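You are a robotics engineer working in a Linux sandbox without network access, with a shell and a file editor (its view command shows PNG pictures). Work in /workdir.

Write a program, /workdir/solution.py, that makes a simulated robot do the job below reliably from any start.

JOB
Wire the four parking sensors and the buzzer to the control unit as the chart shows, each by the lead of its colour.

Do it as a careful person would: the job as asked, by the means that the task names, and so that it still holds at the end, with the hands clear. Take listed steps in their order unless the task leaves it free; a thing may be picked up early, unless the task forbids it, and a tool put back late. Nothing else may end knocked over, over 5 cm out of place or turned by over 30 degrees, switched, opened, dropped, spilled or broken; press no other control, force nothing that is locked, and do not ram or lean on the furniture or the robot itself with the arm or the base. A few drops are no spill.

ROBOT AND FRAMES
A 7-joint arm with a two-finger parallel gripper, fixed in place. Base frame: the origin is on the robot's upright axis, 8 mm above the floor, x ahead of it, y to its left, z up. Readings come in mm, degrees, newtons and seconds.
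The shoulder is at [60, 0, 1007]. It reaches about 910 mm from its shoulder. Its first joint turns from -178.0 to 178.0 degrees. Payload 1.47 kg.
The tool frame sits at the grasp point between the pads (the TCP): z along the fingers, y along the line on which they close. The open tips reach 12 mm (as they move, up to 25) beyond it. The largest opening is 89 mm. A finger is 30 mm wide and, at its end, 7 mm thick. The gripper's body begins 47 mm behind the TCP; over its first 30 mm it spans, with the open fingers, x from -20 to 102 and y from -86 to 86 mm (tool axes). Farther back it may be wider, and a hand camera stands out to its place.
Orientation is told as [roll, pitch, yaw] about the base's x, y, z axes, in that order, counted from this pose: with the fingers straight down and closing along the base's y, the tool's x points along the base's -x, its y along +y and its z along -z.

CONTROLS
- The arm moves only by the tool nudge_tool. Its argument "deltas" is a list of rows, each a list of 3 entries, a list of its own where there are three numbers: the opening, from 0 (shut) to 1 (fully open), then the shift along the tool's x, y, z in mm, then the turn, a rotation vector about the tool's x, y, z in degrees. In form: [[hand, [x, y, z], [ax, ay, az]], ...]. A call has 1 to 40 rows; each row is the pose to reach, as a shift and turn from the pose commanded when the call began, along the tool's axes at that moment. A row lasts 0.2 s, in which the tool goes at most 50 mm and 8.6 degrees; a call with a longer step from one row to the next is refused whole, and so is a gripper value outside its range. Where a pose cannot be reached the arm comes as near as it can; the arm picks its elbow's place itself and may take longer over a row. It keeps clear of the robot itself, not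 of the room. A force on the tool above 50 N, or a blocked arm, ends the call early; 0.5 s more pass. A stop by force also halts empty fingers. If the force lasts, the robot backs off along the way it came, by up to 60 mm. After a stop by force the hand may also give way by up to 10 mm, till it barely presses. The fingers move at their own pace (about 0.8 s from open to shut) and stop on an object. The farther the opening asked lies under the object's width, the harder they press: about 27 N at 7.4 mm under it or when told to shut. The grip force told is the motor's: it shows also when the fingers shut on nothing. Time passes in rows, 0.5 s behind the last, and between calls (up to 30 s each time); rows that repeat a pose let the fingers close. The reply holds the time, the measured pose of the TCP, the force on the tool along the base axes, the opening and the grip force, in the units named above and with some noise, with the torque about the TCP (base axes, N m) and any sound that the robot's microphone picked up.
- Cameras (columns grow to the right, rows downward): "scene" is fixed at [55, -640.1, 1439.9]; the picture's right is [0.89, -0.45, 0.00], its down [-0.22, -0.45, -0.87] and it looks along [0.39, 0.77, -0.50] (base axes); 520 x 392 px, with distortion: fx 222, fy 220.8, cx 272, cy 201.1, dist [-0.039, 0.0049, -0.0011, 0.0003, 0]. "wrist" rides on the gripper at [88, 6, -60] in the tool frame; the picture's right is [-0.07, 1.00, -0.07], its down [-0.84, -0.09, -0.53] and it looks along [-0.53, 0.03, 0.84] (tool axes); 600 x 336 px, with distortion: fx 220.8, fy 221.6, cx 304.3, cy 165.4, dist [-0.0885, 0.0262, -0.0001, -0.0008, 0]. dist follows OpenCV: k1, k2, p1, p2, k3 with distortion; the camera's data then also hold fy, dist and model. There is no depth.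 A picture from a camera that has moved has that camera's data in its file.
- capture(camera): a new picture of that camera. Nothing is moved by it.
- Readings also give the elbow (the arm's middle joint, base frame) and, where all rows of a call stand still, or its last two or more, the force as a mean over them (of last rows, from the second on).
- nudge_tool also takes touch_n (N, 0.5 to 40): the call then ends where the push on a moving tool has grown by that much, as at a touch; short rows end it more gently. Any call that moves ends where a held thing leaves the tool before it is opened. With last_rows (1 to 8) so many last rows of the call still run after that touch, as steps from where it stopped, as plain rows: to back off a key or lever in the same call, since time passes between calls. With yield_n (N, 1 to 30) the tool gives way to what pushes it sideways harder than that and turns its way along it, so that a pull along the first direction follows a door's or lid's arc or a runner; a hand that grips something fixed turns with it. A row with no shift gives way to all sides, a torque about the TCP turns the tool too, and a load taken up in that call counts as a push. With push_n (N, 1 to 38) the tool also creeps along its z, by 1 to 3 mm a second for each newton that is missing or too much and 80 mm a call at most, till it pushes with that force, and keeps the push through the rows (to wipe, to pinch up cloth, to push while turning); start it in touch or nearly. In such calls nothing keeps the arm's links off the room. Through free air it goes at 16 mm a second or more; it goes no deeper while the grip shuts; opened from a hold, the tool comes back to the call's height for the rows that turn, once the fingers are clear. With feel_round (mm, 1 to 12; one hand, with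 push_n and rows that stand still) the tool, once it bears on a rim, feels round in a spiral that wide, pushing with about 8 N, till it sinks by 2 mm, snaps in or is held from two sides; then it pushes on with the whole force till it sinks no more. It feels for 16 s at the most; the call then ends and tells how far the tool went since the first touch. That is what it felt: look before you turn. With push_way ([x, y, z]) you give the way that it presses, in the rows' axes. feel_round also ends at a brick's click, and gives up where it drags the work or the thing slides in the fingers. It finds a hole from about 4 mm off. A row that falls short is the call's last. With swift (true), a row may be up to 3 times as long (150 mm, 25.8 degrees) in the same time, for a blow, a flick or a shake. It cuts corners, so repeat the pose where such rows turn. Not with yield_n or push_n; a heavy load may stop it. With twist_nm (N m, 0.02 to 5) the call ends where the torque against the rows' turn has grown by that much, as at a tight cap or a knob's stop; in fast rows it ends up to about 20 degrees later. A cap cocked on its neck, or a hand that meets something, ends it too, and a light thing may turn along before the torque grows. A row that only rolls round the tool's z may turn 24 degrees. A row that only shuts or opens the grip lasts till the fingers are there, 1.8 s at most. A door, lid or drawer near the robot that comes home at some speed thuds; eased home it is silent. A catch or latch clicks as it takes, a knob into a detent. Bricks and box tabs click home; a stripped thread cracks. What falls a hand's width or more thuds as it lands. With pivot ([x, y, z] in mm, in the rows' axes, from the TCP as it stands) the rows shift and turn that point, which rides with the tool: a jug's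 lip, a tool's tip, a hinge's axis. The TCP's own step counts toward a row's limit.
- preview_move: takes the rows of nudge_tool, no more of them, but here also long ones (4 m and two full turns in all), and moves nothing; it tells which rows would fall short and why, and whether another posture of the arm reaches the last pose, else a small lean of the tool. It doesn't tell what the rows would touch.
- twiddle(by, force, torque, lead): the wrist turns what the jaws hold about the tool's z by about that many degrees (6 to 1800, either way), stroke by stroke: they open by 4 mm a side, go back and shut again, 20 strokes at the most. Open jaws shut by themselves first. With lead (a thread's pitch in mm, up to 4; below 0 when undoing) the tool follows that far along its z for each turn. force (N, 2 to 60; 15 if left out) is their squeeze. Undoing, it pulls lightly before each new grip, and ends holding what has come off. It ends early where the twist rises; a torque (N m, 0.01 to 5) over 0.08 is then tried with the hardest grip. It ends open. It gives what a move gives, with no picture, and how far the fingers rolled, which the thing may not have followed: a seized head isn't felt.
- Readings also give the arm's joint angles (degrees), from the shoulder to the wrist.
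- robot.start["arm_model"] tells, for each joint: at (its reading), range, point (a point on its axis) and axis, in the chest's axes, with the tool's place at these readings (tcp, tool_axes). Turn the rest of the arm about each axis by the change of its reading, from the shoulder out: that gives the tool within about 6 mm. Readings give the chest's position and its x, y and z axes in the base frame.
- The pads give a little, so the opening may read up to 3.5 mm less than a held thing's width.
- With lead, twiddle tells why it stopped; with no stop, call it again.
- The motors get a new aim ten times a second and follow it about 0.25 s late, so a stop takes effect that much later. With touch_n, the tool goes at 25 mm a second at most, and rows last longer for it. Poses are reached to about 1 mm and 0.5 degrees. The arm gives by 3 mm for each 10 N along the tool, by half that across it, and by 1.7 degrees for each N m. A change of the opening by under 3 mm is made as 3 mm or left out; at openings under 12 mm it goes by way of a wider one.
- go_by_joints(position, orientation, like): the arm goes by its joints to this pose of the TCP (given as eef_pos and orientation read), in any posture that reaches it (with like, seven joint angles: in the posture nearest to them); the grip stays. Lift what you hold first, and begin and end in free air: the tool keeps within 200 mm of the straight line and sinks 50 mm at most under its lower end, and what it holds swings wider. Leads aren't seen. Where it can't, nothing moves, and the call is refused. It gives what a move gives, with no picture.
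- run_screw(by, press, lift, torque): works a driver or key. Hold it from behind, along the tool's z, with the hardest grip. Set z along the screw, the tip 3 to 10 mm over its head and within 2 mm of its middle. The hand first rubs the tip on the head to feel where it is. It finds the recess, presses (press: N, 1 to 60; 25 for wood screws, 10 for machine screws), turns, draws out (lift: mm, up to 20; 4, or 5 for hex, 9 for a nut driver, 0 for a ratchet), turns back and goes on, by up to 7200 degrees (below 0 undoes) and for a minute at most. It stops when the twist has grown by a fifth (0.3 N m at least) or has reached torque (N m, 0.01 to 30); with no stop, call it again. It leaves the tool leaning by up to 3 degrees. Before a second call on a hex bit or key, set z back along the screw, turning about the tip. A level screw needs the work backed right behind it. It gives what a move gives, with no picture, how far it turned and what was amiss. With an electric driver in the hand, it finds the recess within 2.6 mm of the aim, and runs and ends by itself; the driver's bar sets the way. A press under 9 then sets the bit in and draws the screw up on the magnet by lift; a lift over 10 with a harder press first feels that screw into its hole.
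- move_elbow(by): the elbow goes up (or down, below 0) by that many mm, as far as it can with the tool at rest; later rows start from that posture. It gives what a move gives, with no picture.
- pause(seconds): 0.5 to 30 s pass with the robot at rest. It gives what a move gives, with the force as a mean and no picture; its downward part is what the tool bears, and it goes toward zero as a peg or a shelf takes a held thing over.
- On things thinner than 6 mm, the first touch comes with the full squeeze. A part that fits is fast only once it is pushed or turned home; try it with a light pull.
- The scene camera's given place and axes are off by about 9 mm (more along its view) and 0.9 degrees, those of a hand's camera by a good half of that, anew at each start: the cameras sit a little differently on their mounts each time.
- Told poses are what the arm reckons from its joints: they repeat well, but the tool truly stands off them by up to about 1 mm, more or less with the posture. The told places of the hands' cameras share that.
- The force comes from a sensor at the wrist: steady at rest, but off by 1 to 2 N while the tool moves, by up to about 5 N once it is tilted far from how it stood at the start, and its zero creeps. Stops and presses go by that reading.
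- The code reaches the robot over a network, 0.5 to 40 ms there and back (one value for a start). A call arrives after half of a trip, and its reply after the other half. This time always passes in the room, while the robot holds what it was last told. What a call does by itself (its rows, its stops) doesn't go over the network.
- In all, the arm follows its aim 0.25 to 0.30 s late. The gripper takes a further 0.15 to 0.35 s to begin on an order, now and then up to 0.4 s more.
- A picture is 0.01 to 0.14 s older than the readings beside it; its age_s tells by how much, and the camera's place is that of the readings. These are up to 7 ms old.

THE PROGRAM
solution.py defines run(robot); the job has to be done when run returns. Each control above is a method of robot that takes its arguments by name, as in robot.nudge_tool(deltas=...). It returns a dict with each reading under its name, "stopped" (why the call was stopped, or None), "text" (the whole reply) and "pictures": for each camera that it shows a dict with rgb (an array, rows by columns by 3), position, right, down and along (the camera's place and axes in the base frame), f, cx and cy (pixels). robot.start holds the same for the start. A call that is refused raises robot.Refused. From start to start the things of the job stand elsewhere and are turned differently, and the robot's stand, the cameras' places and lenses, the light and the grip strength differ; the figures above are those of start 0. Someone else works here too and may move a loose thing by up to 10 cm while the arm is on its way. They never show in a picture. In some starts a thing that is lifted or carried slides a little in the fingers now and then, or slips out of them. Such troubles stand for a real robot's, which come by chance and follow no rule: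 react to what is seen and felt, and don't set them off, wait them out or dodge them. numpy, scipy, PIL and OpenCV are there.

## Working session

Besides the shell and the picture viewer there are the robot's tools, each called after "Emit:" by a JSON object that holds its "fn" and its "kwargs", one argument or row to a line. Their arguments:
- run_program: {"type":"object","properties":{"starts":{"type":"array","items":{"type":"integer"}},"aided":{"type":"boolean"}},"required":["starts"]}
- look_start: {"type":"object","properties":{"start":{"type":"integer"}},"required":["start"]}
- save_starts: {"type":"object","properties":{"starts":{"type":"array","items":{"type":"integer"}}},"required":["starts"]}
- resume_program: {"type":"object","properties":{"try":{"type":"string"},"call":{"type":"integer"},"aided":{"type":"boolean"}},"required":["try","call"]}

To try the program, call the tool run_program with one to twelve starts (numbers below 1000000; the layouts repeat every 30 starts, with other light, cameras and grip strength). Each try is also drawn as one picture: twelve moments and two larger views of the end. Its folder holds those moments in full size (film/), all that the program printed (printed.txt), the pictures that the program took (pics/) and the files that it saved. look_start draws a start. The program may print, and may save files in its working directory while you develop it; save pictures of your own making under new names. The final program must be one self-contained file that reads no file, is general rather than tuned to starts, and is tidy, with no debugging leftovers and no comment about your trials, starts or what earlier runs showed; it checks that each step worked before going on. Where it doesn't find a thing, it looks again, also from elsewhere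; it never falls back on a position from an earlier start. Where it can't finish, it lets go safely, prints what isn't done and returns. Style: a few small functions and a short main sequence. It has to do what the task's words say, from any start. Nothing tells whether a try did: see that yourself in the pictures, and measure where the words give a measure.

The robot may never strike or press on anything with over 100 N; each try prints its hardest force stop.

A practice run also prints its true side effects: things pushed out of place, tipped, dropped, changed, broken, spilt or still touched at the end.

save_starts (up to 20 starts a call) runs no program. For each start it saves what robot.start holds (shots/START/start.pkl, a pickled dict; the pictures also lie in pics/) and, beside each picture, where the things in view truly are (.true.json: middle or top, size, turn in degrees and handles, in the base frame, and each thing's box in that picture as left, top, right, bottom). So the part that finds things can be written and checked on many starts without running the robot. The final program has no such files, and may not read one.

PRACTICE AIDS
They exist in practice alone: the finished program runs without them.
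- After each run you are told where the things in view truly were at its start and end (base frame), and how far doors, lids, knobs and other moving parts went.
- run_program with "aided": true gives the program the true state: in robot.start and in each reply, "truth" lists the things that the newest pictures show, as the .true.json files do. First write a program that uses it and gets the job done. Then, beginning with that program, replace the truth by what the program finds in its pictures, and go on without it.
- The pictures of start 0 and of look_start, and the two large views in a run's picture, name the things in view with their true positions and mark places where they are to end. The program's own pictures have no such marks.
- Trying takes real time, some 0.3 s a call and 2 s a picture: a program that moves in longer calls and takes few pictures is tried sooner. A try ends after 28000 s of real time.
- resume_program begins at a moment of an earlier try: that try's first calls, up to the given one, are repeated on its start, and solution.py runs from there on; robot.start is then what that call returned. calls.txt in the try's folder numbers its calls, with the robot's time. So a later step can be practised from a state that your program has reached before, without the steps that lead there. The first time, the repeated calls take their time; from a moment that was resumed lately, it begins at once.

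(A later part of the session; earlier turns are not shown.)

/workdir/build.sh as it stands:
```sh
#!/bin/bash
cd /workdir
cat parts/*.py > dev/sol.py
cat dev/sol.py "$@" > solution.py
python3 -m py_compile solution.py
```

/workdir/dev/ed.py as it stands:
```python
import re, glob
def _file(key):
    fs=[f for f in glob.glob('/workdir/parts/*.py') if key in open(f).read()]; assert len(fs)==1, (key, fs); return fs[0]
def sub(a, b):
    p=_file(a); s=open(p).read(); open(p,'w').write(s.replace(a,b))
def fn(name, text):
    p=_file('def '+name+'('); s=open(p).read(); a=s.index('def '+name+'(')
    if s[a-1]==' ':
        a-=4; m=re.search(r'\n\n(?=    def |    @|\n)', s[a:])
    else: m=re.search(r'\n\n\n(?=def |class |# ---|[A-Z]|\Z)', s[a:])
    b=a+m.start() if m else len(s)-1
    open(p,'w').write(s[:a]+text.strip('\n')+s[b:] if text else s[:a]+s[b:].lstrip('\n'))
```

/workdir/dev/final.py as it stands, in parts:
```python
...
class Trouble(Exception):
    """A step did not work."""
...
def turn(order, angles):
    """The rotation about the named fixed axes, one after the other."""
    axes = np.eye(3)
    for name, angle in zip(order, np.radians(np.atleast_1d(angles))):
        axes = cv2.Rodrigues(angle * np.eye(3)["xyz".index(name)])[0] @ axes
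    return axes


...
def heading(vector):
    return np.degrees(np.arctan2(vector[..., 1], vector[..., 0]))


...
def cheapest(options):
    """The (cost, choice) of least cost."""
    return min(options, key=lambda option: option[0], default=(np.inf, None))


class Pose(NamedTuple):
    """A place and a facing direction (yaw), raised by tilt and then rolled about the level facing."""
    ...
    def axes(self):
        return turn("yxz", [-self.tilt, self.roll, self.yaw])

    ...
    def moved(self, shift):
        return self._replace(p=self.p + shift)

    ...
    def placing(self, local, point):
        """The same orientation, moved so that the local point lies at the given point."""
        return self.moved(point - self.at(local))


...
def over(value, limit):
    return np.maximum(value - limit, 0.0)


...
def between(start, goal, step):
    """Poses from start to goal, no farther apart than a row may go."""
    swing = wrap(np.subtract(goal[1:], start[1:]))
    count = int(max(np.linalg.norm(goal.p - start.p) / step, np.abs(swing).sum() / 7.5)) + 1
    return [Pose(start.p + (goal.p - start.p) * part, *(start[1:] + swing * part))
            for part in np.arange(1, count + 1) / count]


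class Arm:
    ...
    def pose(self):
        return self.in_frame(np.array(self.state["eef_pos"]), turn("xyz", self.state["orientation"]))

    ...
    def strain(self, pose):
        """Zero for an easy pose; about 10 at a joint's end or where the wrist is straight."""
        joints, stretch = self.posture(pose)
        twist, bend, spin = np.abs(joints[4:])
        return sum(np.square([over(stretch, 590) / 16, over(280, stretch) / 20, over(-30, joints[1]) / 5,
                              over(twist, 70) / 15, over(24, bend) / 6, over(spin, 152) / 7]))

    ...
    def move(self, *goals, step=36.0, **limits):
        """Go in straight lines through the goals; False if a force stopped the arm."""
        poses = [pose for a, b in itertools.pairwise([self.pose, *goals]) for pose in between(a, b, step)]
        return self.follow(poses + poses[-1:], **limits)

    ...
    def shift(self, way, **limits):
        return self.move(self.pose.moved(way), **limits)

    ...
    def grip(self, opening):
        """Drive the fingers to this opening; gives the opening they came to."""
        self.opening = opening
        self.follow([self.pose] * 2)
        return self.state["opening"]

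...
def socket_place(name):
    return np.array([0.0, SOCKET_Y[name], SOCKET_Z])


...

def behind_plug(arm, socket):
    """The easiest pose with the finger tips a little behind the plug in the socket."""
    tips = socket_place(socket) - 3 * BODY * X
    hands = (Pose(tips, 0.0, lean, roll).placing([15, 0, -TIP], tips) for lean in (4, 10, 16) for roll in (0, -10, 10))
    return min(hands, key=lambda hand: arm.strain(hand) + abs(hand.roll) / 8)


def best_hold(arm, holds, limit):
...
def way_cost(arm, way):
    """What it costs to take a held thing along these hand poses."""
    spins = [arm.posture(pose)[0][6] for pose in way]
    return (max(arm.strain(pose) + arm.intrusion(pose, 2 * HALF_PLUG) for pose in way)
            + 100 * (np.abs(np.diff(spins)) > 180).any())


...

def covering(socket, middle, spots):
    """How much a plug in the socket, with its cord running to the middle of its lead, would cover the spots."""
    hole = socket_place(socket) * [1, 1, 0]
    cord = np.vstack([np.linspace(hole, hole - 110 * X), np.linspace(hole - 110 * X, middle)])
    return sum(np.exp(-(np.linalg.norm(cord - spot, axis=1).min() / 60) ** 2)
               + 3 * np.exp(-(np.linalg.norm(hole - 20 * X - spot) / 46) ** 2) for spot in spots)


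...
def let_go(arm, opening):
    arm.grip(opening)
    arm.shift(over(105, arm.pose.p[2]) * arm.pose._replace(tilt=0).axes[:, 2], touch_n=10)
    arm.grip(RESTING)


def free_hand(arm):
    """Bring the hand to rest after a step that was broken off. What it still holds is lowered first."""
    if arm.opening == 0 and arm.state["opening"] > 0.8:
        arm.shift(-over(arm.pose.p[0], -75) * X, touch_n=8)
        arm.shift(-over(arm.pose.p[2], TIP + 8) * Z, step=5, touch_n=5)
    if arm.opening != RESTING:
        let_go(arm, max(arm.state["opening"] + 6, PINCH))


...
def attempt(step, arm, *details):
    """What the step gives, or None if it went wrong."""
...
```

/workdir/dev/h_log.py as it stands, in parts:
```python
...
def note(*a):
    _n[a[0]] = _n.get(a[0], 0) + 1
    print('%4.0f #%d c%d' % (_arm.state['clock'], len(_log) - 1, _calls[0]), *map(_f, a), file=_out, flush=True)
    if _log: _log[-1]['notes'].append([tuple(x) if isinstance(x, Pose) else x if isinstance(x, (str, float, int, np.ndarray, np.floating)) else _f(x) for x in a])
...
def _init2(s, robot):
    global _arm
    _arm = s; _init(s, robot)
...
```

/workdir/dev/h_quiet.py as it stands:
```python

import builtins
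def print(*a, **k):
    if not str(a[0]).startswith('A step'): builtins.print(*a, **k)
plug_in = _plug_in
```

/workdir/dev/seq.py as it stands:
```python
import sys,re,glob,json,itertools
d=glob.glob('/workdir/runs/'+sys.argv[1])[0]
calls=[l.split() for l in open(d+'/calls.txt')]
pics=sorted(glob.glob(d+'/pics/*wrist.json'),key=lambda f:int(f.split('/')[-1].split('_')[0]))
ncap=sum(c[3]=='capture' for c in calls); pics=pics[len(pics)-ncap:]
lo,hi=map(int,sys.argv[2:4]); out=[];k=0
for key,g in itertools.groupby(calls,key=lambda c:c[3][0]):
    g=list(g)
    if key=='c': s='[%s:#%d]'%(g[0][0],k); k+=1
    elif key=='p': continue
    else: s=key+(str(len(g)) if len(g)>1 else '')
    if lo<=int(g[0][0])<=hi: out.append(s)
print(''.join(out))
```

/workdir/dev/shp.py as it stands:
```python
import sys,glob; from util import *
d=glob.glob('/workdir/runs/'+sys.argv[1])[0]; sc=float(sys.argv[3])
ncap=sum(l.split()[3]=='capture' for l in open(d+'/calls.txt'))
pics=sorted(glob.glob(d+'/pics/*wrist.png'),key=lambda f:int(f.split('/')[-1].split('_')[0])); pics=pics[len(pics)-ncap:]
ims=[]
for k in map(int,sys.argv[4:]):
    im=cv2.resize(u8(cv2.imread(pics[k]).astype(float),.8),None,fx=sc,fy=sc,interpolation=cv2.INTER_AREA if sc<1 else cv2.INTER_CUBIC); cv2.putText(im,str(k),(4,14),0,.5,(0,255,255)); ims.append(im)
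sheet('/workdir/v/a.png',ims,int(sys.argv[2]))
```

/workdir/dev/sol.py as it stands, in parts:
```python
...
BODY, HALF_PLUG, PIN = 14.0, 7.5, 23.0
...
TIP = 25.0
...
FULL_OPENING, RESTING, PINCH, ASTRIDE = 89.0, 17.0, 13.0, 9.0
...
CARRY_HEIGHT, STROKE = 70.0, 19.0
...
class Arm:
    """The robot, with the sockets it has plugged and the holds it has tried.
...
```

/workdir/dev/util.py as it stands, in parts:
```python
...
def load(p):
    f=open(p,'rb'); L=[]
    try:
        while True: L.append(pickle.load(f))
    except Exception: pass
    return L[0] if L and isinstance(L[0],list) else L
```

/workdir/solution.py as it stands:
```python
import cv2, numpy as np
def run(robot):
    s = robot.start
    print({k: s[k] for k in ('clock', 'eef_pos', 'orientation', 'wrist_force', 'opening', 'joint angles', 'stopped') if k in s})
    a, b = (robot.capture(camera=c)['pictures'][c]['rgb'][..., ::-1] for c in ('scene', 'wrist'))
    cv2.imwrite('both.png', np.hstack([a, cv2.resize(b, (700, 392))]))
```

View /workdir/v/a.png

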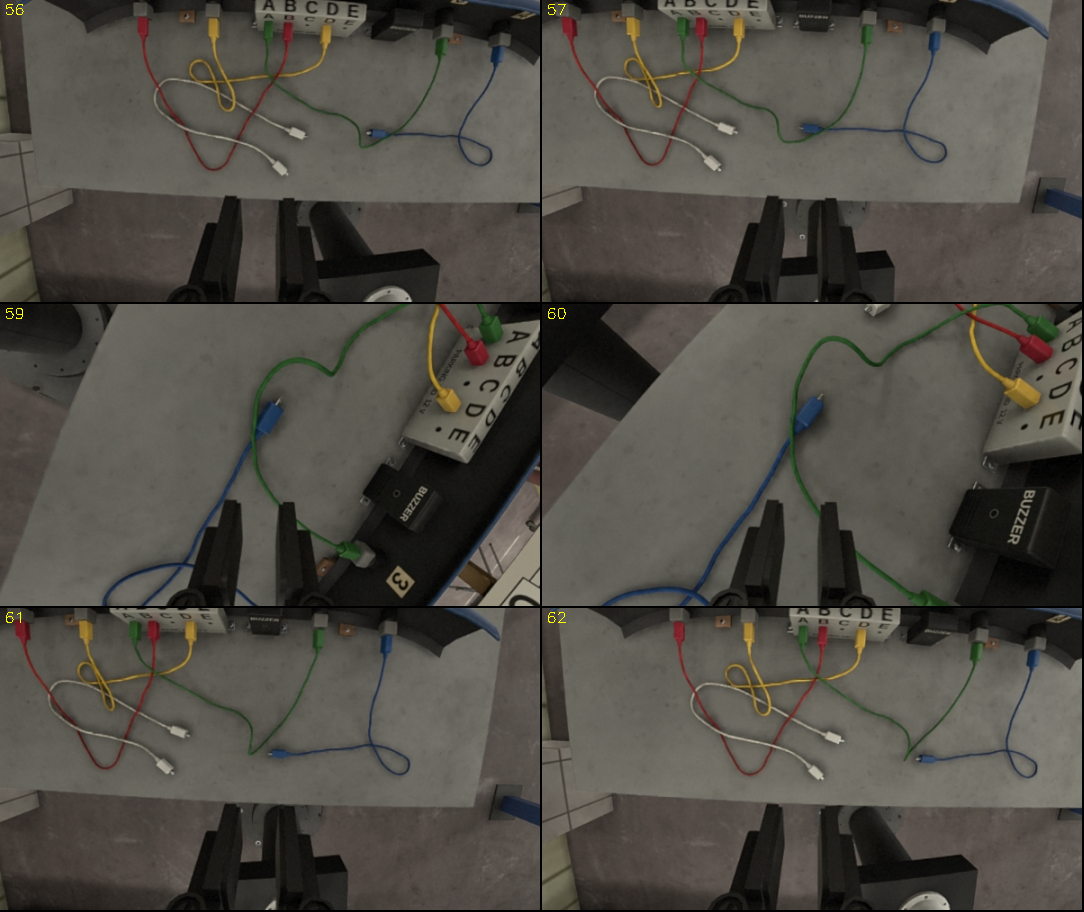

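Emit:
{"fn": "resume_program", "kwargs": {
  "try": "029_start210",
  "call": 359
}}

```text
start 210: the program ran to its end; ended at 598 s after 2 calls; force stops 1, the hardest at 63 N; side effects: aid green lead is still touched; picture: runs/030_start210/film.png
truly, at the start (base frame, mm): red lead middle [485.0, 432.0, 734.0]; red plug middle [530.0, 276.0, 739.0], turned 125.0 degrees; red plug middle [566.0, 298.0, 739.0], turned 156.0 degrees; yellow lead middle [606.0, 330.0, 734.0]; yellow plug middle [540.0, 181.0, 739.0], turned 67.0 degrees; yellow plug middle [582.0, 182.0, 739.0], turned 131.0 degrees; green lead middle [584.0, -155.0, 734.0]; green plug middle [547.0, 18.0, 739.0], turned -90.0 degrees; green plug middle [595.0, -31.0, 739.0], turned -135.0 degrees; blue lead middle [465.0, -96.0, 734.0]; blue plug middle [435.0, 34.0, 739.0], turned -39.0 degrees; blue plug middle [479.0, 76.0, 739.0], turned -60.0 degrees; white lead middle [533.0, 273.0, 737.0]; white plug middle [427.0, 160.0, 739.0], turned -149.0 degrees; white plug middle [458.0, 132.0, 739.0], turned 52.0 degrees
truly, at the end (base frame, mm): red lead middle [535.0, 348.0, 747.0]; red plug middle [664.0, 205.0, 777.0], turned -160.0 degrees; yellow lead middle [599.0, 298.0, 751.0]; yellow plug middle [656.0, 142.0, 777.0], turned 151.0 degrees; green lead middle [546.0, 70.0, 864.0]; green plug middle [666.0, 235.0, 778.0], turned -166.0 degrees; green plug middle [632.0, -69.0, 779.0], turned 100.0 degrees; blue lead middle [449.0, -170.0, 741.0]; blue plug middle [619.0, -189.0, 777.0], turned 81.0 degrees; blue plug middle [435.0, 7.0, 739.0], turned -2.0 degrees; white lead middle [534.0, 349.0, 736.0]; white plug middle [424.0, 232.0, 739.0], turned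 -91.0 degrees; white plug middle [490.0, 194.0, 739.0], turned 51.0 degrees
{'clock': 597.7, 'eef_pos': [481.7, 17.2, 972.5], 'orientation': [1.4, 7.1, 171.9], 'wrist_force': [18.2, -2.5, -20.1], 'opening': 17.3, 'joint angles': [2.4, -14.3, 1.2, 132.7, -3.1, 54.9, 13.3], 'stopped': 'the force on the tool passed its limit at 63 N (the readings are from after the stop); the commanded pose is now the measured one'}
```

View /workdir/runs/030_start210/both.png

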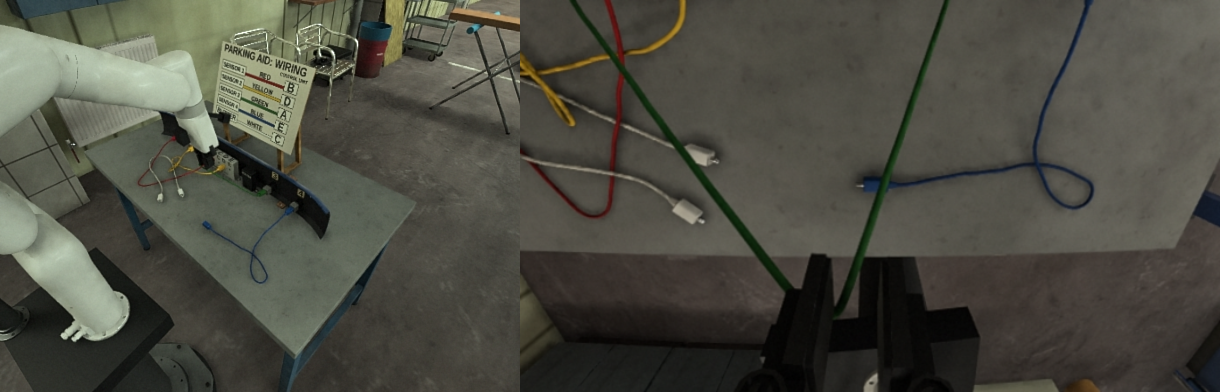

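Emit:
{"fn": "resume_program", "kwargs": {
  "try": "029_start210",
  "call": 358
}}

```text
start 210: the program ran to its end; ended at 596 s after 2 calls; force stops 0; side effects: aid green lead is still touched; picture: runs/031_start210/film.png
truly, at the start (base frame, mm): red lead middle [485.0, 432.0, 734.0]; red plug middle [530.0, 276.0, 739.0], turned 125.0 degrees; red plug middle [566.0, 298.0, 739.0], turned 156.0 degrees; yellow lead middle [606.0, 330.0, 734.0]; yellow plug middle [540.0, 181.0, 739.0], turned 67.0 degrees; yellow plug middle [582.0, 182.0, 739.0], turned 131.0 degrees; green lead middle [584.0, -155.0, 734.0]; green plug middle [547.0, 18.0, 739.0], turned -90.0 degrees; green plug middle [595.0, -31.0, 739.0], turned -135.0 degrees; blue lead middle [465.0, -96.0, 734.0]; blue plug middle [435.0, 34.0, 739.0], turned -39.0 degrees; blue plug middle [479.0, 76.0, 739.0], turned -60.0 degrees; white lead middle [533.0, 273.0, 737.0]; white plug middle [427.0, 160.0, 739.0], turned -149.0 degrees; white plug middle [458.0, 132.0, 739.0], turned 52.0 degrees
truly, at the end (base frame, mm): red lead middle [535.0, 348.0, 747.0]; red plug middle [691.0, 447.0, 777.0], turned -99.0 degrees; yellow lead middle [599.0, 298.0, 751.0]; yellow plug middle [677.0, 327.0, 777.0], turned 165.0 degrees; green lead middle [519.0, 63.0, 797.0]; green plug middle [632.0, -70.0, 777.0], turned 80.0 degrees; blue lead middle [449.0, -170.0, 741.0]; blue plug middle [619.0, -189.0, 777.0], turned 81.0 degrees; blue plug middle [435.0, 7.0, 739.0], turned -2.0 degrees; white lead middle [534.0, 349.0, 736.0]; white plug middle [424.0, 232.0, 739.0], turned -91.0 degrees; white plug middle [490.0, 194.0, 739.0], turned 51.0 degrees
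{'clock': 596.2, 'eef_pos': [447.0, 5.3, 841.4], 'orientation': [-0.1, -23.8, 170.8], 'wrist_force': [1.3, 0.7, 0.0], 'opening': 17.3, 'joint angles': [0.3, 12.7, -1.5, 121.5, 3.9, 69.4, 5.9], 'stopped': None}
```

Emit:
{"fn": "resume_program", "kwargs": {
  "try": "029_start234",
  "call": 453
}}

```text
start 234: the program ran to its end; ended at 704 s after 2 calls; force stops 1, the hardest at 68 N; side effects: none; picture: runs/032_start234/film.png
truly, at the start (base frame, mm): red lead middle [408.0, 307.0, 753.0]; red plug middle [476.0, 166.0, 756.0], turned -142.0 degrees; red plug middle [550.0, 214.0, 756.0], turned -155.0 degrees; yellow lead middle [340.0, 441.0, 751.0]; yellow plug middle [450.0, 302.0, 756.0], turned 134.0 degrees; yellow plug middle [466.0, 403.0, 756.0], turned -18.0 degrees; green lead middle [727.0, 45.0, 751.0]; green plug middle [618.0, 116.0, 756.0], turned -10.0 degrees; green plug middle [614.0, 169.0, 756.0], turned 24.0 degrees; blue lead middle [508.0, -85.0, 750.0]; blue plug middle [481.0, 75.0, 756.0], turned -17.0 degrees; blue plug middle [539.0, 66.0, 756.0], turned -13.0 degrees; white lead middle [179.0, 328.0, 751.0]; white plug middle [332.0, 198.0, 756.0], turned -159.0 degrees; white plug middle [278.0, 309.0, 756.0], turned -47.0 degrees
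truly, at the end (base frame, mm): red lead middle [384.0, 338.0, 808.0]; red plug middle [509.0, 333.0, 797.0], turned 121.0 degrees; yellow lead middle [372.0, 268.0, 773.0]; yellow plug middle [551.0, 286.0, 794.0], turned 120.0 degrees; yellow plug middle [434.0, 431.0, 793.0], turned 131.0 degrees; green lead middle [716.0, 32.0, 757.0]; green plug middle [685.0, 120.0, 793.0], turned -152.0 degrees; green plug middle [615.0, 169.0, 756.0], turned 74.0 degrees; blue lead middle [561.0, 58.0, 765.0]; blue plug middle [572.0, 261.0, 793.0], turned 130.0 degrees; blue plug middle [761.0, 27.0, 793.0], turned 61.0 degrees; white lead middle [188.0, 310.0, 751.0]; white plug middle [330.0, 200.0, 756.0], turned 172.0 degrees; white plug middle [323.0, 279.0, 756.0], turned -28.0 degrees
{'clock': 703.6, 'eef_pos': [460.0, 264.1, 897.1], 'orientation': [-1.7, -15.4, -18.0], 'wrist_force': [2.1, 1.6, -7.0], 'opening': 31.6, 'joint angles': [36.8, 2.5, 1.4, 128.7, -20.3, 43.3, -109.4], 'stopped': 'the force on the tool passed its limit at 68 N (the readings are from after the stop); the commanded pose is now the measured one'}
```

```bash
cd /workdir; python3 -c "
import cv2,numpy as np
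cv2.imwrite('v/b.png',np.vstack([cv2.imread('runs/031_start210/both.png'),cv2.imread('runs/032_start234/both.png')]))"; cd dev; python3 seq.py 029_start215 900 1200;  python3 seq.py 029_start234 760 1050
```

```text
[900:#135]gn[904:#136]ngn11g[920:#137]g[923:#138]g[926:#139]g[929:#140]gn[933:#141]gn[937:#142]n21gn22gn17gn18gn18gn17gn17gn18gn18gn18gn47g[1181:#143]g[1184:#144]
[761:#104]g[764:#105]gn[768:#106]n22gn20gn17gn17gn14gn17gn17gn16gn16gn16gn17gn14g[985:#107]g[988:#108]g[991:#109]g[994:#110]gn[998:#111]ng[1002:#112]gn[1006:#113]n2gn12g[1024:#114]g[1027:#115]gn[1031:#116]ng[1035:#117]gn[1039:#118]n2gn10
```

View /workdir/v/b.png

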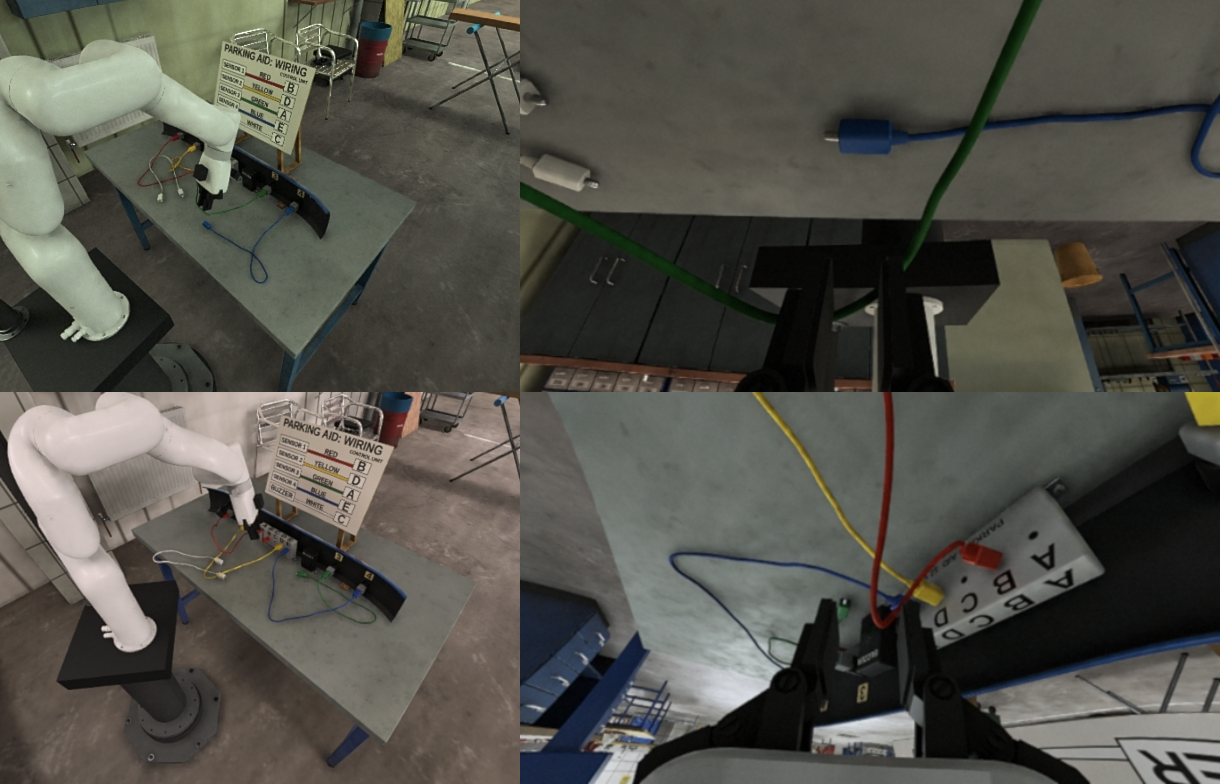

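```bash
cd /workdir/dev; python3 - <<'E'
from ed import *
fn('behind_plug','''def behind_plug(arm, socket):
    """The easiest pose with the finger tips a little behind the plug in the socket."""
    tips = socket_place(socket) - 3 * BODY * X
    hands = (Pose(tips, 0.0, lean, roll).placing([15, 0, -TIP], tips)
             for lean, roll in itertools.product(range(4, 23, 6), range(-20, 21, 10)))
    return min(hands, key=lambda hand: arm.strain(hand.moved(STROKE * X)) + (hand.roll / 10) ** 2 + hand.tilt / 20)
''')
sub('''def covering(socket, middle, spots):''','''def plan_withdrawal(arm):
    """A way out of the cords without a turn: near the sockets, with the fingers pointing their way, and up."""
    here, options = arm.pose, []
    for part, tilt, roll in itertools.product((1, 0.7, 0.4, 0), (-15, 0, 15), (-15, 0, 15)):
        low = Pose(np.array([-115, part * here.p[1], 160]), here.yaw, tilt, roll)
        high = low.moved(170 * Z)
        cost = way_cost(arm, between(here, low, 60) + between(low, high, 60)) + arm.strain(high)
        options.append((cost + 8 * low.axes[0, 2] + np.linalg.norm(low.p - here.p) / 60, (low, high)))
    return cheapest(options)[1]


def covering(socket, middle, spots):''')
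fn('free_hand','''def withdraw(arm):
    """Feel the way out of the cords. One that hangs on a finger is given slack and shaken off."""
    low, high = plan_withdrawal(arm)
    for force in (5, 8, 16):
        if arm.move(low, high, touch_n=force):
            return
        note("SNAG", arm.pose)
        arm.move(low, touch_n=force)
        arm.grip(FULL_OPENING)
        arm.grip(RESTING)
    raise Trouble("a cord hangs on the hand")


def free_hand(arm):
    """Bring the hand to rest clear of the leads. What it still holds after a broken-off step is lowered first."""
    if arm.opening == 0 and arm.state["opening"] > 0.8:
        arm.shift(-over(arm.pose.p[0], -75) * X, touch_n=8)
        arm.shift(-over(arm.pose.p[2], TIP + 8) * Z, step=5, touch_n=5)
    if arm.opening != RESTING:
        let_go(arm, max(arm.state["opening"] + 6, PINCH))
    withdraw(arm)
''')
E
cat > h_snag.py <<'E'

import os
_S, _C, _P1, _P4 = %s
def _init3(s, robot):
    robot.start = pickle.load(open('/workdir/shots/%%d/start.pkl' %% _S, 'rb')); _init2(s, robot); s.state = robot.pause(seconds=0.5)
    yaw = heading(np.subtract(_P1, _P4)) - 90
    s.frame = Pose(np.array(_C, float) + turn('z', yaw) @ [14, 0, -45], yaw); s.opening = RESTING
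Arm.__init__ = _init3
def _snap(robot, name):
    a, b = (robot.capture(camera=c)['pictures'][c]['rgb'][..., ::-1] for c in ('scene', 'wrist'))
    cv2.imwrite(name + '.png', np.hstack([a, cv2.resize(b, (700, 392))]))
def _run(robot):
    arm = Arm(robot)
    if _S == 215:
        print([attempt(press_again, arm, s) for s in ('sensor 1', 'sensor 4', 'sensor 1')])
    attempt(free_hand, arm); _snap(robot, 'both'); attempt(look_down, arm)
E
cat > mk.sh <<'E'
python3 -c "
D={210:(210,(660,173,777),(691,446),(619,-190)),234:(234,(532,310.5,793),(359,524),(761,27)),215:(215,(566.5,379.5,788),(554,654),(583,15))}
open('/workdir/dev/h_tmp.py','w').write(open('/workdir/dev/h_snag.py').read()%(D[$1],))"; /workdir/build.sh dev/h_log.py dev/h_quiet.py dev/h_tmp.py
E
bash mk.sh 210; python3 shp.py 029_start234 2 1 107 108
```

```text
(no output)
```

Emit:
{"fn": "save_starts", "kwargs": {
  "starts": [210,215,234]
}}

```text
shots/210: start.pkl, pics/000_scene.true.json, pics/000_wrist.true.json
shots/215: start.pkl, pics/000_scene.true.json, pics/000_wrist.true.json
shots/234: start.pkl, pics/000_scene.true.json, pics/000_wrist.true.json
```

Emit:
{"fn": "resume_program", "kwargs": {
  "try": "029_start210",
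  "call": 358
}}

```text
start 210: the program ran to its end; ended at 615 s after 10 calls; force stops 0; side effects: none; picture: runs/034_start210/film.png
truly, at the start (base frame, mm): red lead middle [485.0, 432.0, 734.0]; red plug middle [530.0, 276.0, 739.0], turned 125.0 degrees; red plug middle [566.0, 298.0, 739.0], turned 156.0 degrees; yellow lead middle [606.0, 330.0, 734.0]; yellow plug middle [540.0, 181.0, 739.0], turned 67.0 degrees; yellow plug middle [582.0, 182.0, 739.0], turned 131.0 degrees; green lead middle [584.0, -155.0, 734.0]; green plug middle [547.0, 18.0, 739.0], turned -90.0 degrees; green plug middle [595.0, -31.0, 739.0], turned -135.0 degrees; blue lead middle [465.0, -96.0, 734.0]; blue plug middle [435.0, 34.0, 739.0], turned -39.0 degrees; blue plug middle [479.0, 76.0, 739.0], turned -60.0 degrees; white lead middle [533.0, 273.0, 737.0]; white plug middle [427.0, 160.0, 739.0], turned -149.0 degrees; white plug middle [458.0, 132.0, 739.0], turned 52.0 degrees
truly, at the end (base frame, mm): red lead middle [536.0, 348.0, 746.0]; red plug middle [664.0, 205.0, 777.0], turned -160.0 degrees; red plug middle [691.0, 447.0, 777.0], turned -99.0 degrees; yellow lead middle [599.0, 298.0, 751.0]; yellow plug middle [656.0, 142.0, 777.0], turned 151.0 degrees; yellow plug middle [677.0, 327.0, 777.0], turned 165.0 degrees; green lead middle [542.0, 70.0, 754.0]; green plug middle [667.0, 236.0, 777.0], turned -98.0 degrees; green plug middle [632.0, -70.0, 777.0], turned 81.0 degrees; blue lead middle [449.0, -170.0, 741.0]; blue plug middle [619.0, -189.0, 777.0], turned 81.0 degrees; blue plug middle [435.0, 7.0, 739.0], turned -2.0 degrees; white lead middle [534.0, 349.0, 736.0]; white plug middle [424.0, 232.0, 739.0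], turned -91.0 degrees; white plug middle [490.0, 194.0, 739.0], turned 40.0 degrees
clock 614 {} 17 s 1 cpu 112 MB
```

```bash
cd /workdir; cut -c1-170 runs/033_start210/moves.txt
```

```text
cut: runs/033_start210/moves.txt: No such file or directory
```

View /workdir/v/a.png

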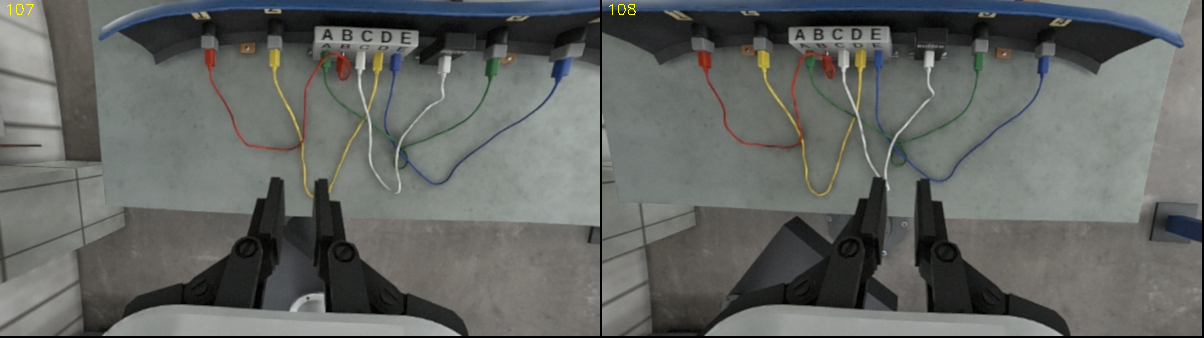

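```bash
cd /workdir; cut -c1-170 runs/034_start210/moves.txt; bash dev/mk.sh 234
```

```text
c1 pause 0 597 <[446.9 5.3 841.2] [170.8 23.8 -0.1]> [1.4 0.8 -0.1] 17.3 [  0  13  -2 122   4  69   6]   
c2 nudge 14 609 <[-115.6 -190.8 330.8] [177.3 -15.1 -14.9]> [0.0 0.0 0.0] 17.3 [ -4 -13  -2 121  16  57  -2]   
c5 go_by 0 611 <[-205.8 -161.5 336.9] [-179.9 -21.9 0.0]> [0.3 -0.2 0.4] 17.3 [  7 -34   0 138  -6  54  16]   
c6 pause 0 612 <[-205.3 -161.2 337.3] [-179.9 -22.0 0.0]> [-0.0 0.1 0.3] 17.3 [  7 -34   0 138  -6  54  16]   
c8 go_by 0 614 <[-204.4 53.3 336.9] [179.8 -21.9 0.1]> [-0.3 0.2 0.3] 17.3 [ 37 -12   0 118 -18  58  51]   
c9 pause 0 615 <[-204.3 53.3 337.0] [179.8 -21.9 0.1]> [0.0 0.0 0.3] 17.3 [ 37 -12   0 118 -18  58  51]   
```

Emit:
{"fn": "resume_program", "kwargs": {
  "try": "029_start234",
  "call": 452
}}

```text
start 234: the program ran to its end; ended at 729 s after 14 calls; force stops 0; side effects: none; picture: runs/035_start234/film.png
truly, at the start (base frame, mm): red lead middle [408.0, 307.0, 753.0]; red plug middle [476.0, 166.0, 756.0], turned -142.0 degrees; red plug middle [550.0, 214.0, 756.0], turned -155.0 degrees; yellow lead middle [340.0, 441.0, 751.0]; yellow plug middle [450.0, 302.0, 756.0], turned 134.0 degrees; yellow plug middle [466.0, 403.0, 756.0], turned -18.0 degrees; green lead middle [727.0, 45.0, 751.0]; green plug middle [618.0, 116.0, 756.0], turned -10.0 degrees; green plug middle [614.0, 169.0, 756.0], turned 24.0 degrees; blue lead middle [508.0, -85.0, 750.0]; blue plug middle [481.0, 75.0, 756.0], turned -17.0 degrees; blue plug middle [539.0, 66.0, 756.0], turned -13.0 degrees; white lead middle [179.0, 328.0, 751.0]; white plug middle [332.0, 198.0, 756.0], turned -159.0 degrees; white plug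 middle [278.0, 309.0, 756.0], turned -47.0 degrees
truly, at the end (base frame, mm): red lead middle [384.0, 339.0, 800.0]; red plug middle [359.0, 524.0, 793.0], turned 137.0 degrees; red plug middle [511.0, 335.0, 794.0], turned 125.0 degrees; yellow lead middle [372.0, 268.0, 772.0]; yellow plug middle [551.0, 286.0, 794.0], turned 120.0 degrees; yellow plug middle [434.0, 431.0, 793.0], turned 131.0 degrees; green lead middle [716.0, 32.0, 757.0]; green plug middle [685.0, 120.0, 793.0], turned -152.0 degrees; green plug middle [615.0, 169.0, 756.0], turned 74.0 degrees; blue lead middle [561.0, 58.0, 765.0]; blue plug middle [572.0, 261.0, 793.0], turned 130.0 degrees; blue plug middle [761.0, 27.0, 793.0], turned 61.0 degrees; white lead middle [188.0, 310.0, 751.0]; white plug middle [330.0, 200.0, 756.0], turned -148.0 degrees; white plug middle [323.0, 279.0, 756.0], turned -38.0 degrees
clock 728 {'SNAG': 1} 841 s 1 cpu 112 MB
```

```bash
cd /workdir; cut -c1-170 $(ls -d runs/* | tail -1)/moves.txt; bash dev/mk.sh 215
```

```text
c1 pause 0 703 <[521.6 288.0 857.6] [39.3 11.9 -20.2]> [-0.3 -1.2 -1.0] 17.2 [  35   15    1  121  -35   35 -157]   
c2 nudge 9 706 <[-71.3 -5.7 131.2] [0.2 13.3 -18.0]> [0.3 0.2 -3.7] 17.6 [  34    6    2  129  -32   34 -160]  stopped in row 2: the force on the tool changed by as much 
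c3 nudge 3 708 <[-93.8 -2.6 146.5] [0.3 14.2 -16.1]> [-0.2 -0.9 -0.2] 17.2 [  33    0    3  134  -28   33 -163]  stopped in row 2: the force on the tool changed by as muc
c4 nudge 2 710 <[-93.2 -3.5 147.1] [0.3 14.2 -16.0]> [-0.1 -0.7 0.1] 88.8 [  33    0    3  134  -28   33 -163]   
c5 nudge 2 712 <[-93.2 -3.5 147.1] [0.2 14.2 -16.0]> [-0.3 -0.7 0.1] 17.2 [  33    0    3  134  -28   33 -163]   
c6 nudge 7 720 <[-115.7 0.8 330.0] [0.4 15.3 -15.1]> [-0.2 -0.9 0.1] 17.2 [  43  -16   -4  121  -18   60 -176]   
c9 go_by 0 724 <[-211.3 56.2 330.5] [179.9 -21.7 0.0]> [-0.4 -0.5 -0.2] 17.2 [ 39 -40   0 140   0  58   0]   
c10 pause 0 726 <[-211.1 56.1 330.6] [179.9 -21.7 0.0]> [-0.4 -0.7 -0.4] 17.2 [ 39 -40   0 140   0  58   0]   
c12 go_by 0 728 <[-211.2 -158.4 330.8] [-179.8 -22.2 0.0]> [-0.1 -0.8 -0.3] 17.2 [  4 -25  -1 129  15  59 -42]   
c13 pause 0 729 <[-211.2 -158.4 330.8] [-179.9 -22.2 0.0]> [-0.1 -0.8 -0.2] 17.2 [  4 -25  -1 129  15  59 -42]   
```

Emit:
{"fn": "resume_program", "kwargs": {
  "try": "029_start215",
  "call": 957
}}

```text
start 215: the program ran to its end; ended at 1720 s after 79 calls; force stops 1, the hardest at 50 N; side effects: none; picture: runs/036_start215/film.png
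truly, at the start (base frame, mm): red lead middle [410.0, 619.0, 747.0]; red plug middle [398.0, 472.0, 751.0], turned -114.0 degrees; red plug middle [428.0, 460.0, 751.0], turned 112.0 degrees; yellow lead middle [512.0, 488.0, 746.0]; yellow plug middle [550.0, 319.0, 751.0], turned -157.0 degrees; yellow plug middle [549.0, 358.0, 751.0], turned -8.0 degrees; green lead middle [573.0, 123.0, 746.0]; green plug middle [498.0, 251.0, 751.0], turned -98.0 degrees; green plug middle [551.0, 283.0, 751.0], turned 47.0 degrees; blue lead middle [362.0, 189.0, 746.0]; blue plug middle [310.0, 364.0, 751.0], turned 143.0 degrees; blue plug middle [412.0, 321.0, 751.0], turned -121.0 degrees; white lead middle [359.0, 502.0, 746.0]; white plug middle [365.0, 365.0, 751.0], turned -96.0 degrees; white plug middle [456.0, 363.0, 751.0], turned 22.0 degrees
truly, at the end (base frame, mm): red lead middle [432.0, 530.0, 758.0]; red plug middle [554.0, 654.0, 788.0], turned -91.0 degrees; red plug middle [565.0, 412.0, 788.0], turned 143.0 degrees; yellow lead middle [424.0, 417.0, 758.0]; yellow plug middle [568.0, 348.0, 788.0], turned -170.0 degrees; yellow plug middle [560.0, 534.0, 788.0], turned -91.0 degrees; green lead middle [456.0, 276.0, 762.0]; green plug middle [577.0, 135.0, 788.0], turned 89.0 degrees; green plug middle [563.0, 443.0, 788.0], turned -82.0 degrees; blue lead middle [471.0, 182.0, 766.0]; blue plug middle [569.0, 316.0, 788.0], turned -122.0 degrees; blue plug middle [583.0, 15.0, 788.0], turned 91.0 degrees; white lead middle [468.0, 346.0, 766.0]; white plug middle [571.0, 226.0, 788.0], turned 105.0 degrees; white plug middle [567.0, 380.0, 788.0], turned -90.0 degrees
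[np.True_, np.True_, np.True_]
clock 1719 {} 1867 s 2 cpu 112 MB
```

```bash
cd /workdir; ls -d runs/* | tail -1; cut -c1-170 $(ls -d runs/* | tail -1)/moves.txt | head -30;  cut -c1-170 $(ls -d runs/* | tail -1)/moves.txt | tail -8; python3 dev/seq.py 029_start215 0 900
```

```text
runs/036_start215
c1 pause 0 1602 <[559.3 380.3 848.6] [2.5 6.0 0.0]> [0.9 -0.5 -0.6] 16.8 [  28   34   12   91  -14   51 -136]   
c2 nudge 2 1603 <[-35.0 0.8 110.2] [-0.1 6.0 0.0]> [1.0 -0.4 -0.5] 16.8 [  28   32   13   94  -14   50 -135]   
c3 go_by 0 1605 <[-63.7 267.6 110.1] [-0.0 21.9 20.1]> [1.0 -0.0 0.2] 16.8 [  55   53    2   68  -15   32 -112]   
c4 nudge 2 1607 <[-66.6 270.1 106.6] [-0.0 21.9 20.1]> [1.1 -0.1 0.2] 16.8 [  56   53    2   68  -16   31 -111]   
c5 nudge 2 1608 <[-66.5 270.1 106.6] [-0.0 21.9 20.1]> [1.1 -0.1 0.2] 9.7 [  56   53    2   68  -16   31 -111]   
c6 nudge 3 1611 <[-65.4 269.2 61.0] [-0.0 22.0 20.1]> [1.6 -0.1 0.8] 9.2 [  56   58    1   68  -17   27 -110]   
c7 nudge 2 1612 <[-62.4 269.3 61.5] [-0.0 21.9 20.1]> [0.3 -0.3 0.2] 9.7 [  55   58    2   67  -16   27 -110]   
c8 nudge 2 1613 <[-59.6 268.8 61.4] [-0.0 21.9 20.1]> [-0.0 -0.3 0.2] 9.7 [  55   58    2   66  -16   28 -110]   
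c9 nudge 2 1614 <[-56.5 269.0 61.8] [-0.0 21.9 20.1]> [-0.1 -0.3 0.2] 9.7 [  55   59    2   65  -16   28 -111]   
c10 nudge 2 1614 <[-54.0 269.1 61.8] [-0.0 21.9 20.1]> [-0.0 -0.4 0.2] 9.7 [  54   59    2   65  -16   28 -111]   
c11 nudge 2 1616 <[-51.0 269.5 61.7] [-0.0 21.9 20.1]> [-1.6 -0.7 1.3] 9.2 [  54   60    2   64  -16   29 -112]   
c12 nudge 2 1616 <[-50.7 269.6 61.8] [0.0 21.7 20.0]> [-5.3 -1.4 1.3] 9.2 [  54   60    3   63  -16   29 -112]   
c13 nudge 2 1618 <[-50.6 269.7 61.9] [0.0 21.4 19.9]> [-8.8 -3.4 2.4] 9.7 [  54   60    3   63  -16   30 -112]   
c14 nudge 2 1618 <[-50.5 269.8 61.9] [-0.0 21.2 20.0]> [-13.3 -5.2 4.3] 9.7 [  54   60    3   62  -16   30 -112]   
c15 nudge 2 1620 <[-50.9 270.3 61.2] [-0.1 21.1 19.7]> [-17.4 -5.9 3.6] 7.6 [  54   61    3   62  -16   30 -113]   
c16 nudge 2 1621 <[-50.8 270.2 61.3] [-0.1 20.9 19.7]> [-20.8 -6.6 4.1] 7.6 [  54   61    3   62  -16   31 -113]   
c17 nudge 2 1622 <[-50.7 270.2 61.4] [0.0 20.7 19.7]> [-24.9 -7.5 5.1] 7.6 [  53   61    4   61  -16   31 -113]   
c18 nudge 2 1623 <[-50.5 270.2 61.5] [0.1 20.3 19.6]> [-28.3 -7.6 5.2] 7.6 [  53   61    4   61  -15   31 -114]   
c19 nudge 6 1625 <[-64.6 268.5 60.5] [-0.1 22.1 20.1]> [1.5 -0.4 0.1] 8.0 [  55   58    2   68  -17   27 -109]  stopped in row 6: the held thing left the tool; the comman
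c20 nudge 2 1626 <[-64.5 268.7 60.5] [-0.1 22.1 20.1]> [1.2 -0.2 0.1] 16.8 [  55   58    2   68  -17   27 -109]   
c21 nudge 3 1629 <[-64.7 253.3 102.3] [-0.1 22.1 20.1]> [1.0 -0.1 0.0] 16.8 [  54   51    3   73  -17   28 -110]   
c22 nudge 2 1630 <[-64.7 253.4 102.2] [-0.1 22.1 20.1]> [1.1 -0.1 0.0] 16.8 [  54   51    3   73  -17   28 -110]   
c23 nudge 2 1630 <[-64.9 253.1 110.4] [-0.1 22.1 20.1]> [1.2 0.0 0.0] 16.8 [  54   50    3   73  -17   29 -110]   
c24 nudge 3 1632 <[-64.5 252.5 160.0] [-0.1 22.1 20.1]> [1.0 -0.0 0.0] 16.8 [  53   46    5   72  -17   34 -112]   
c25 nudge 3 1633 <[-85.8 253.3 210.2] [-0.1 22.1 20.1]> [1.1 0.1 -0.1] 16.8 [  54   40    6   73  -17   39 -111]   
c26 nudge 3 1634 <[-109.5 252.6 259.4] [-0.1 22.1 20.1]> [1.2 -0.3 0.3] 16.8 [  55   35    6   73  -17   44 -110]   
c27 nudge 3 1635 <[-134.7 252.5 310.5] [-0.1 22.1 20.1]> [1.2 -0.1 0.2] 16.8 [  56   31    8   71  -17   51 -109]   
c28 go_by 0 1642 <[-135.3 -368.9 310.2] [-0.1 9.9 10.1]> [1.0 -0.4 -0.1] 16.8 [ -6 -22   0 128  12  67 169]   
c29 nudge 7 1643 <[-60.3 -368.7 111.6] [0.1 10.1 9.9]> [0.8 -0.4 -0.2] 16.8 [ -4   6   2 133  19  33 161]   
c30 nudge 2 1645 <[-60.3 -368.7 111.6] [0.1 10.1 9.9]> [0.8 -0.4 -0.1] 8.0 [ -4   6   2 133  19  33 161]   
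c68 nudge 2 1696 <[-64.9 269.6 61.0] [-0.0 21.8 20.0]> [1.5 -0.1 0.0] 17.2 [  56   58    1   67  -16   27 -110]   
c69 nudge 3 1698 <[-65.6 254.9 102.0] [-0.0 21.8 20.0]> [1.4 -0.1 0.1] 17.2 [  54   51    2   73  -16   28 -111]   
c70 nudge 2 1700 <[-65.5 254.9 101.9] [-0.0 21.8 20.0]> [1.2 -0.2 0.2] 17.2 [  54   51    2   73  -16   29 -111]   
c71 nudge 10 1712 <[-115.5 177.5 330.1] [-0.0 15.1 15.3]> [1.2 -0.3 0.0] 17.2 [  48   25   10   74   -8   60 -122]   
c74 go_by 0 1716 <[-181.5 56.7 340.1] [-180.0 -17.9 -0.1]> [1.7 -0.4 -0.2] 17.2 [ 58   4  -1  97 -16  69  59]   
c75 pause 0 1717 <[-181.4 56.7 339.9] [-179.9 -17.9 -0.1]> [1.8 -0.6 -0.3] 17.2 [ 58   4  -1  97 -16  69  59]   
c77 go_by 0 1719 <[-181.6 -158.7 339.8] [-179.9 -17.7 -0.1]> [1.4 -0.6 -0.2] 17.2 [ 35 -26   1 128 -10  64  37]   
c78 pause 0 1720 <[-181.8 -158.5 339.8] [-179.8 -17.7 0.1]> [1.7 -0.3 -0.3] 17.2 [ 35 -26   1 128 -10  64  37]   
ng[4:#0]g[7:#1]g[10:#2]g[13:#3]g[16:#4]gn[20:#5]ng[24:#6]g[27:#7]g[30:#8]g[33:#9]g[36:#10]g[39:#11]g[42:#12]gn[46:#13]gn12g[62:#14]g[65:#15]g[68:#16]g[71:#17]gn[75:#18]gn[79:#19]n21g[103:#20]g[106:#21]g[109:#22]g[112:#23]gn[116:#24]gn[120:#25]n20g[143:#26]g[146:#27]g[149:#28]g[152:#29]gn[156:#30]gn14g[174:#31]g[177:#32]g[180:#33]g[183:#34]gn[187:#35]gn[191:#36]n22g[216:#37]g[219:#38]g[222:#39]g[225:#40]gn[229:#41]ngn12g[246:#42]g[249:#43]g[252:#44]g[255:#45]gn[259:#46]gn[263:#47]n19g[285:#48]g[288:#49]g[291:#50]g[294:#51]g[297:#52]gn[301:#53]n20g[324:#54]g[327:#55]g[330:#56]g[333:#57]gn[337:#58]gn[341:#59]n19g[363:#60]g[366:#61]g[369:#62]g[372:#63]gn[376:#64]gn11g[391:#65]g[394:#66]g[397:#67]g[400:#68]g[403:#69]ngn[408:#70]n20g[431:#71]g[434:#72]g[437:#73]g[440:#74]gn[444:#75]gn[448:#76]n19g[470:#77]g[473:#78]g[476:#79]g[479:#80]gn[483:#81]gn12g[499:#82]g[502:#83]g[505:#84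]g[508:#85]gn[512:#86]gn[516:#87]n77g[596:#88]g[599:#89]g[602:#90]g[605:#91]gn[609:#92]gn[613:#93]ng[617:#94]g[620:#95]g[623:#96]g[626:#97]gn[630:#98]gn[634:#99]n70g[707:#100]g[710:#101]g[713:#102]g[716:#103]gn[720:#104]gn[724:#105]n11g[738:#106]g[741:#107]g[744:#108]g[747:#109]gn[751:#110]gn[755:#111]n18g[776:#112]g[779:#113]g[782:#114]g[785:#115]gn[789:#116]ngn11g[805:#117]g[808:#118]g[811:#119]g[814:#120]gn[818:#121]gn14g[836:#122]g[839:#123]g[842:#124]g[845:#125]gn[849:#126]gn11g[864:#127]g[867:#128]g[870:#129]g[873:#130]gn[877:#131]gn10g[891:#132]g[894:#133]g[897:#134]g[900:#135]
```

```bash
cd /workdir; grep -c MISS runs/02[0-36]_*/log.txt | grep -v ":0" | tr '\n' ' '; for d in runs/024_* runs/029_*; do python3 dev/seq.py $(basename $d) 0 3000 | grep -o "n[3-9][0-9]" | tr '\n' ' ' | sed "s|^|$(basename $d) |"; done; echo; cd dev; python3 shp.py 029_start215 3 0.7 82 87 88 93 99 100 105 111 112
```

```text
runs/020_start23/log.txt:47 runs/020_start5/log.txt:44 runs/020_start8/log.txt:6 runs/021_start10/log.txt:1 runs/021_start11/log.txt:1 runs/021_start14/log.txt:1 runs/021_start5/log.txt:2 runs/022_start21/log.txt:1 runs/022_start22/log.txt:1 runs/023_start72/log.txt:7 runs/023_start73/log.txt:1 runs/023_start84/log.txt:1 024_start127 n30 024_start128 n30 024_start144 n68 029_start215 n77 n70 n47 029_start234 n85 n81 
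```

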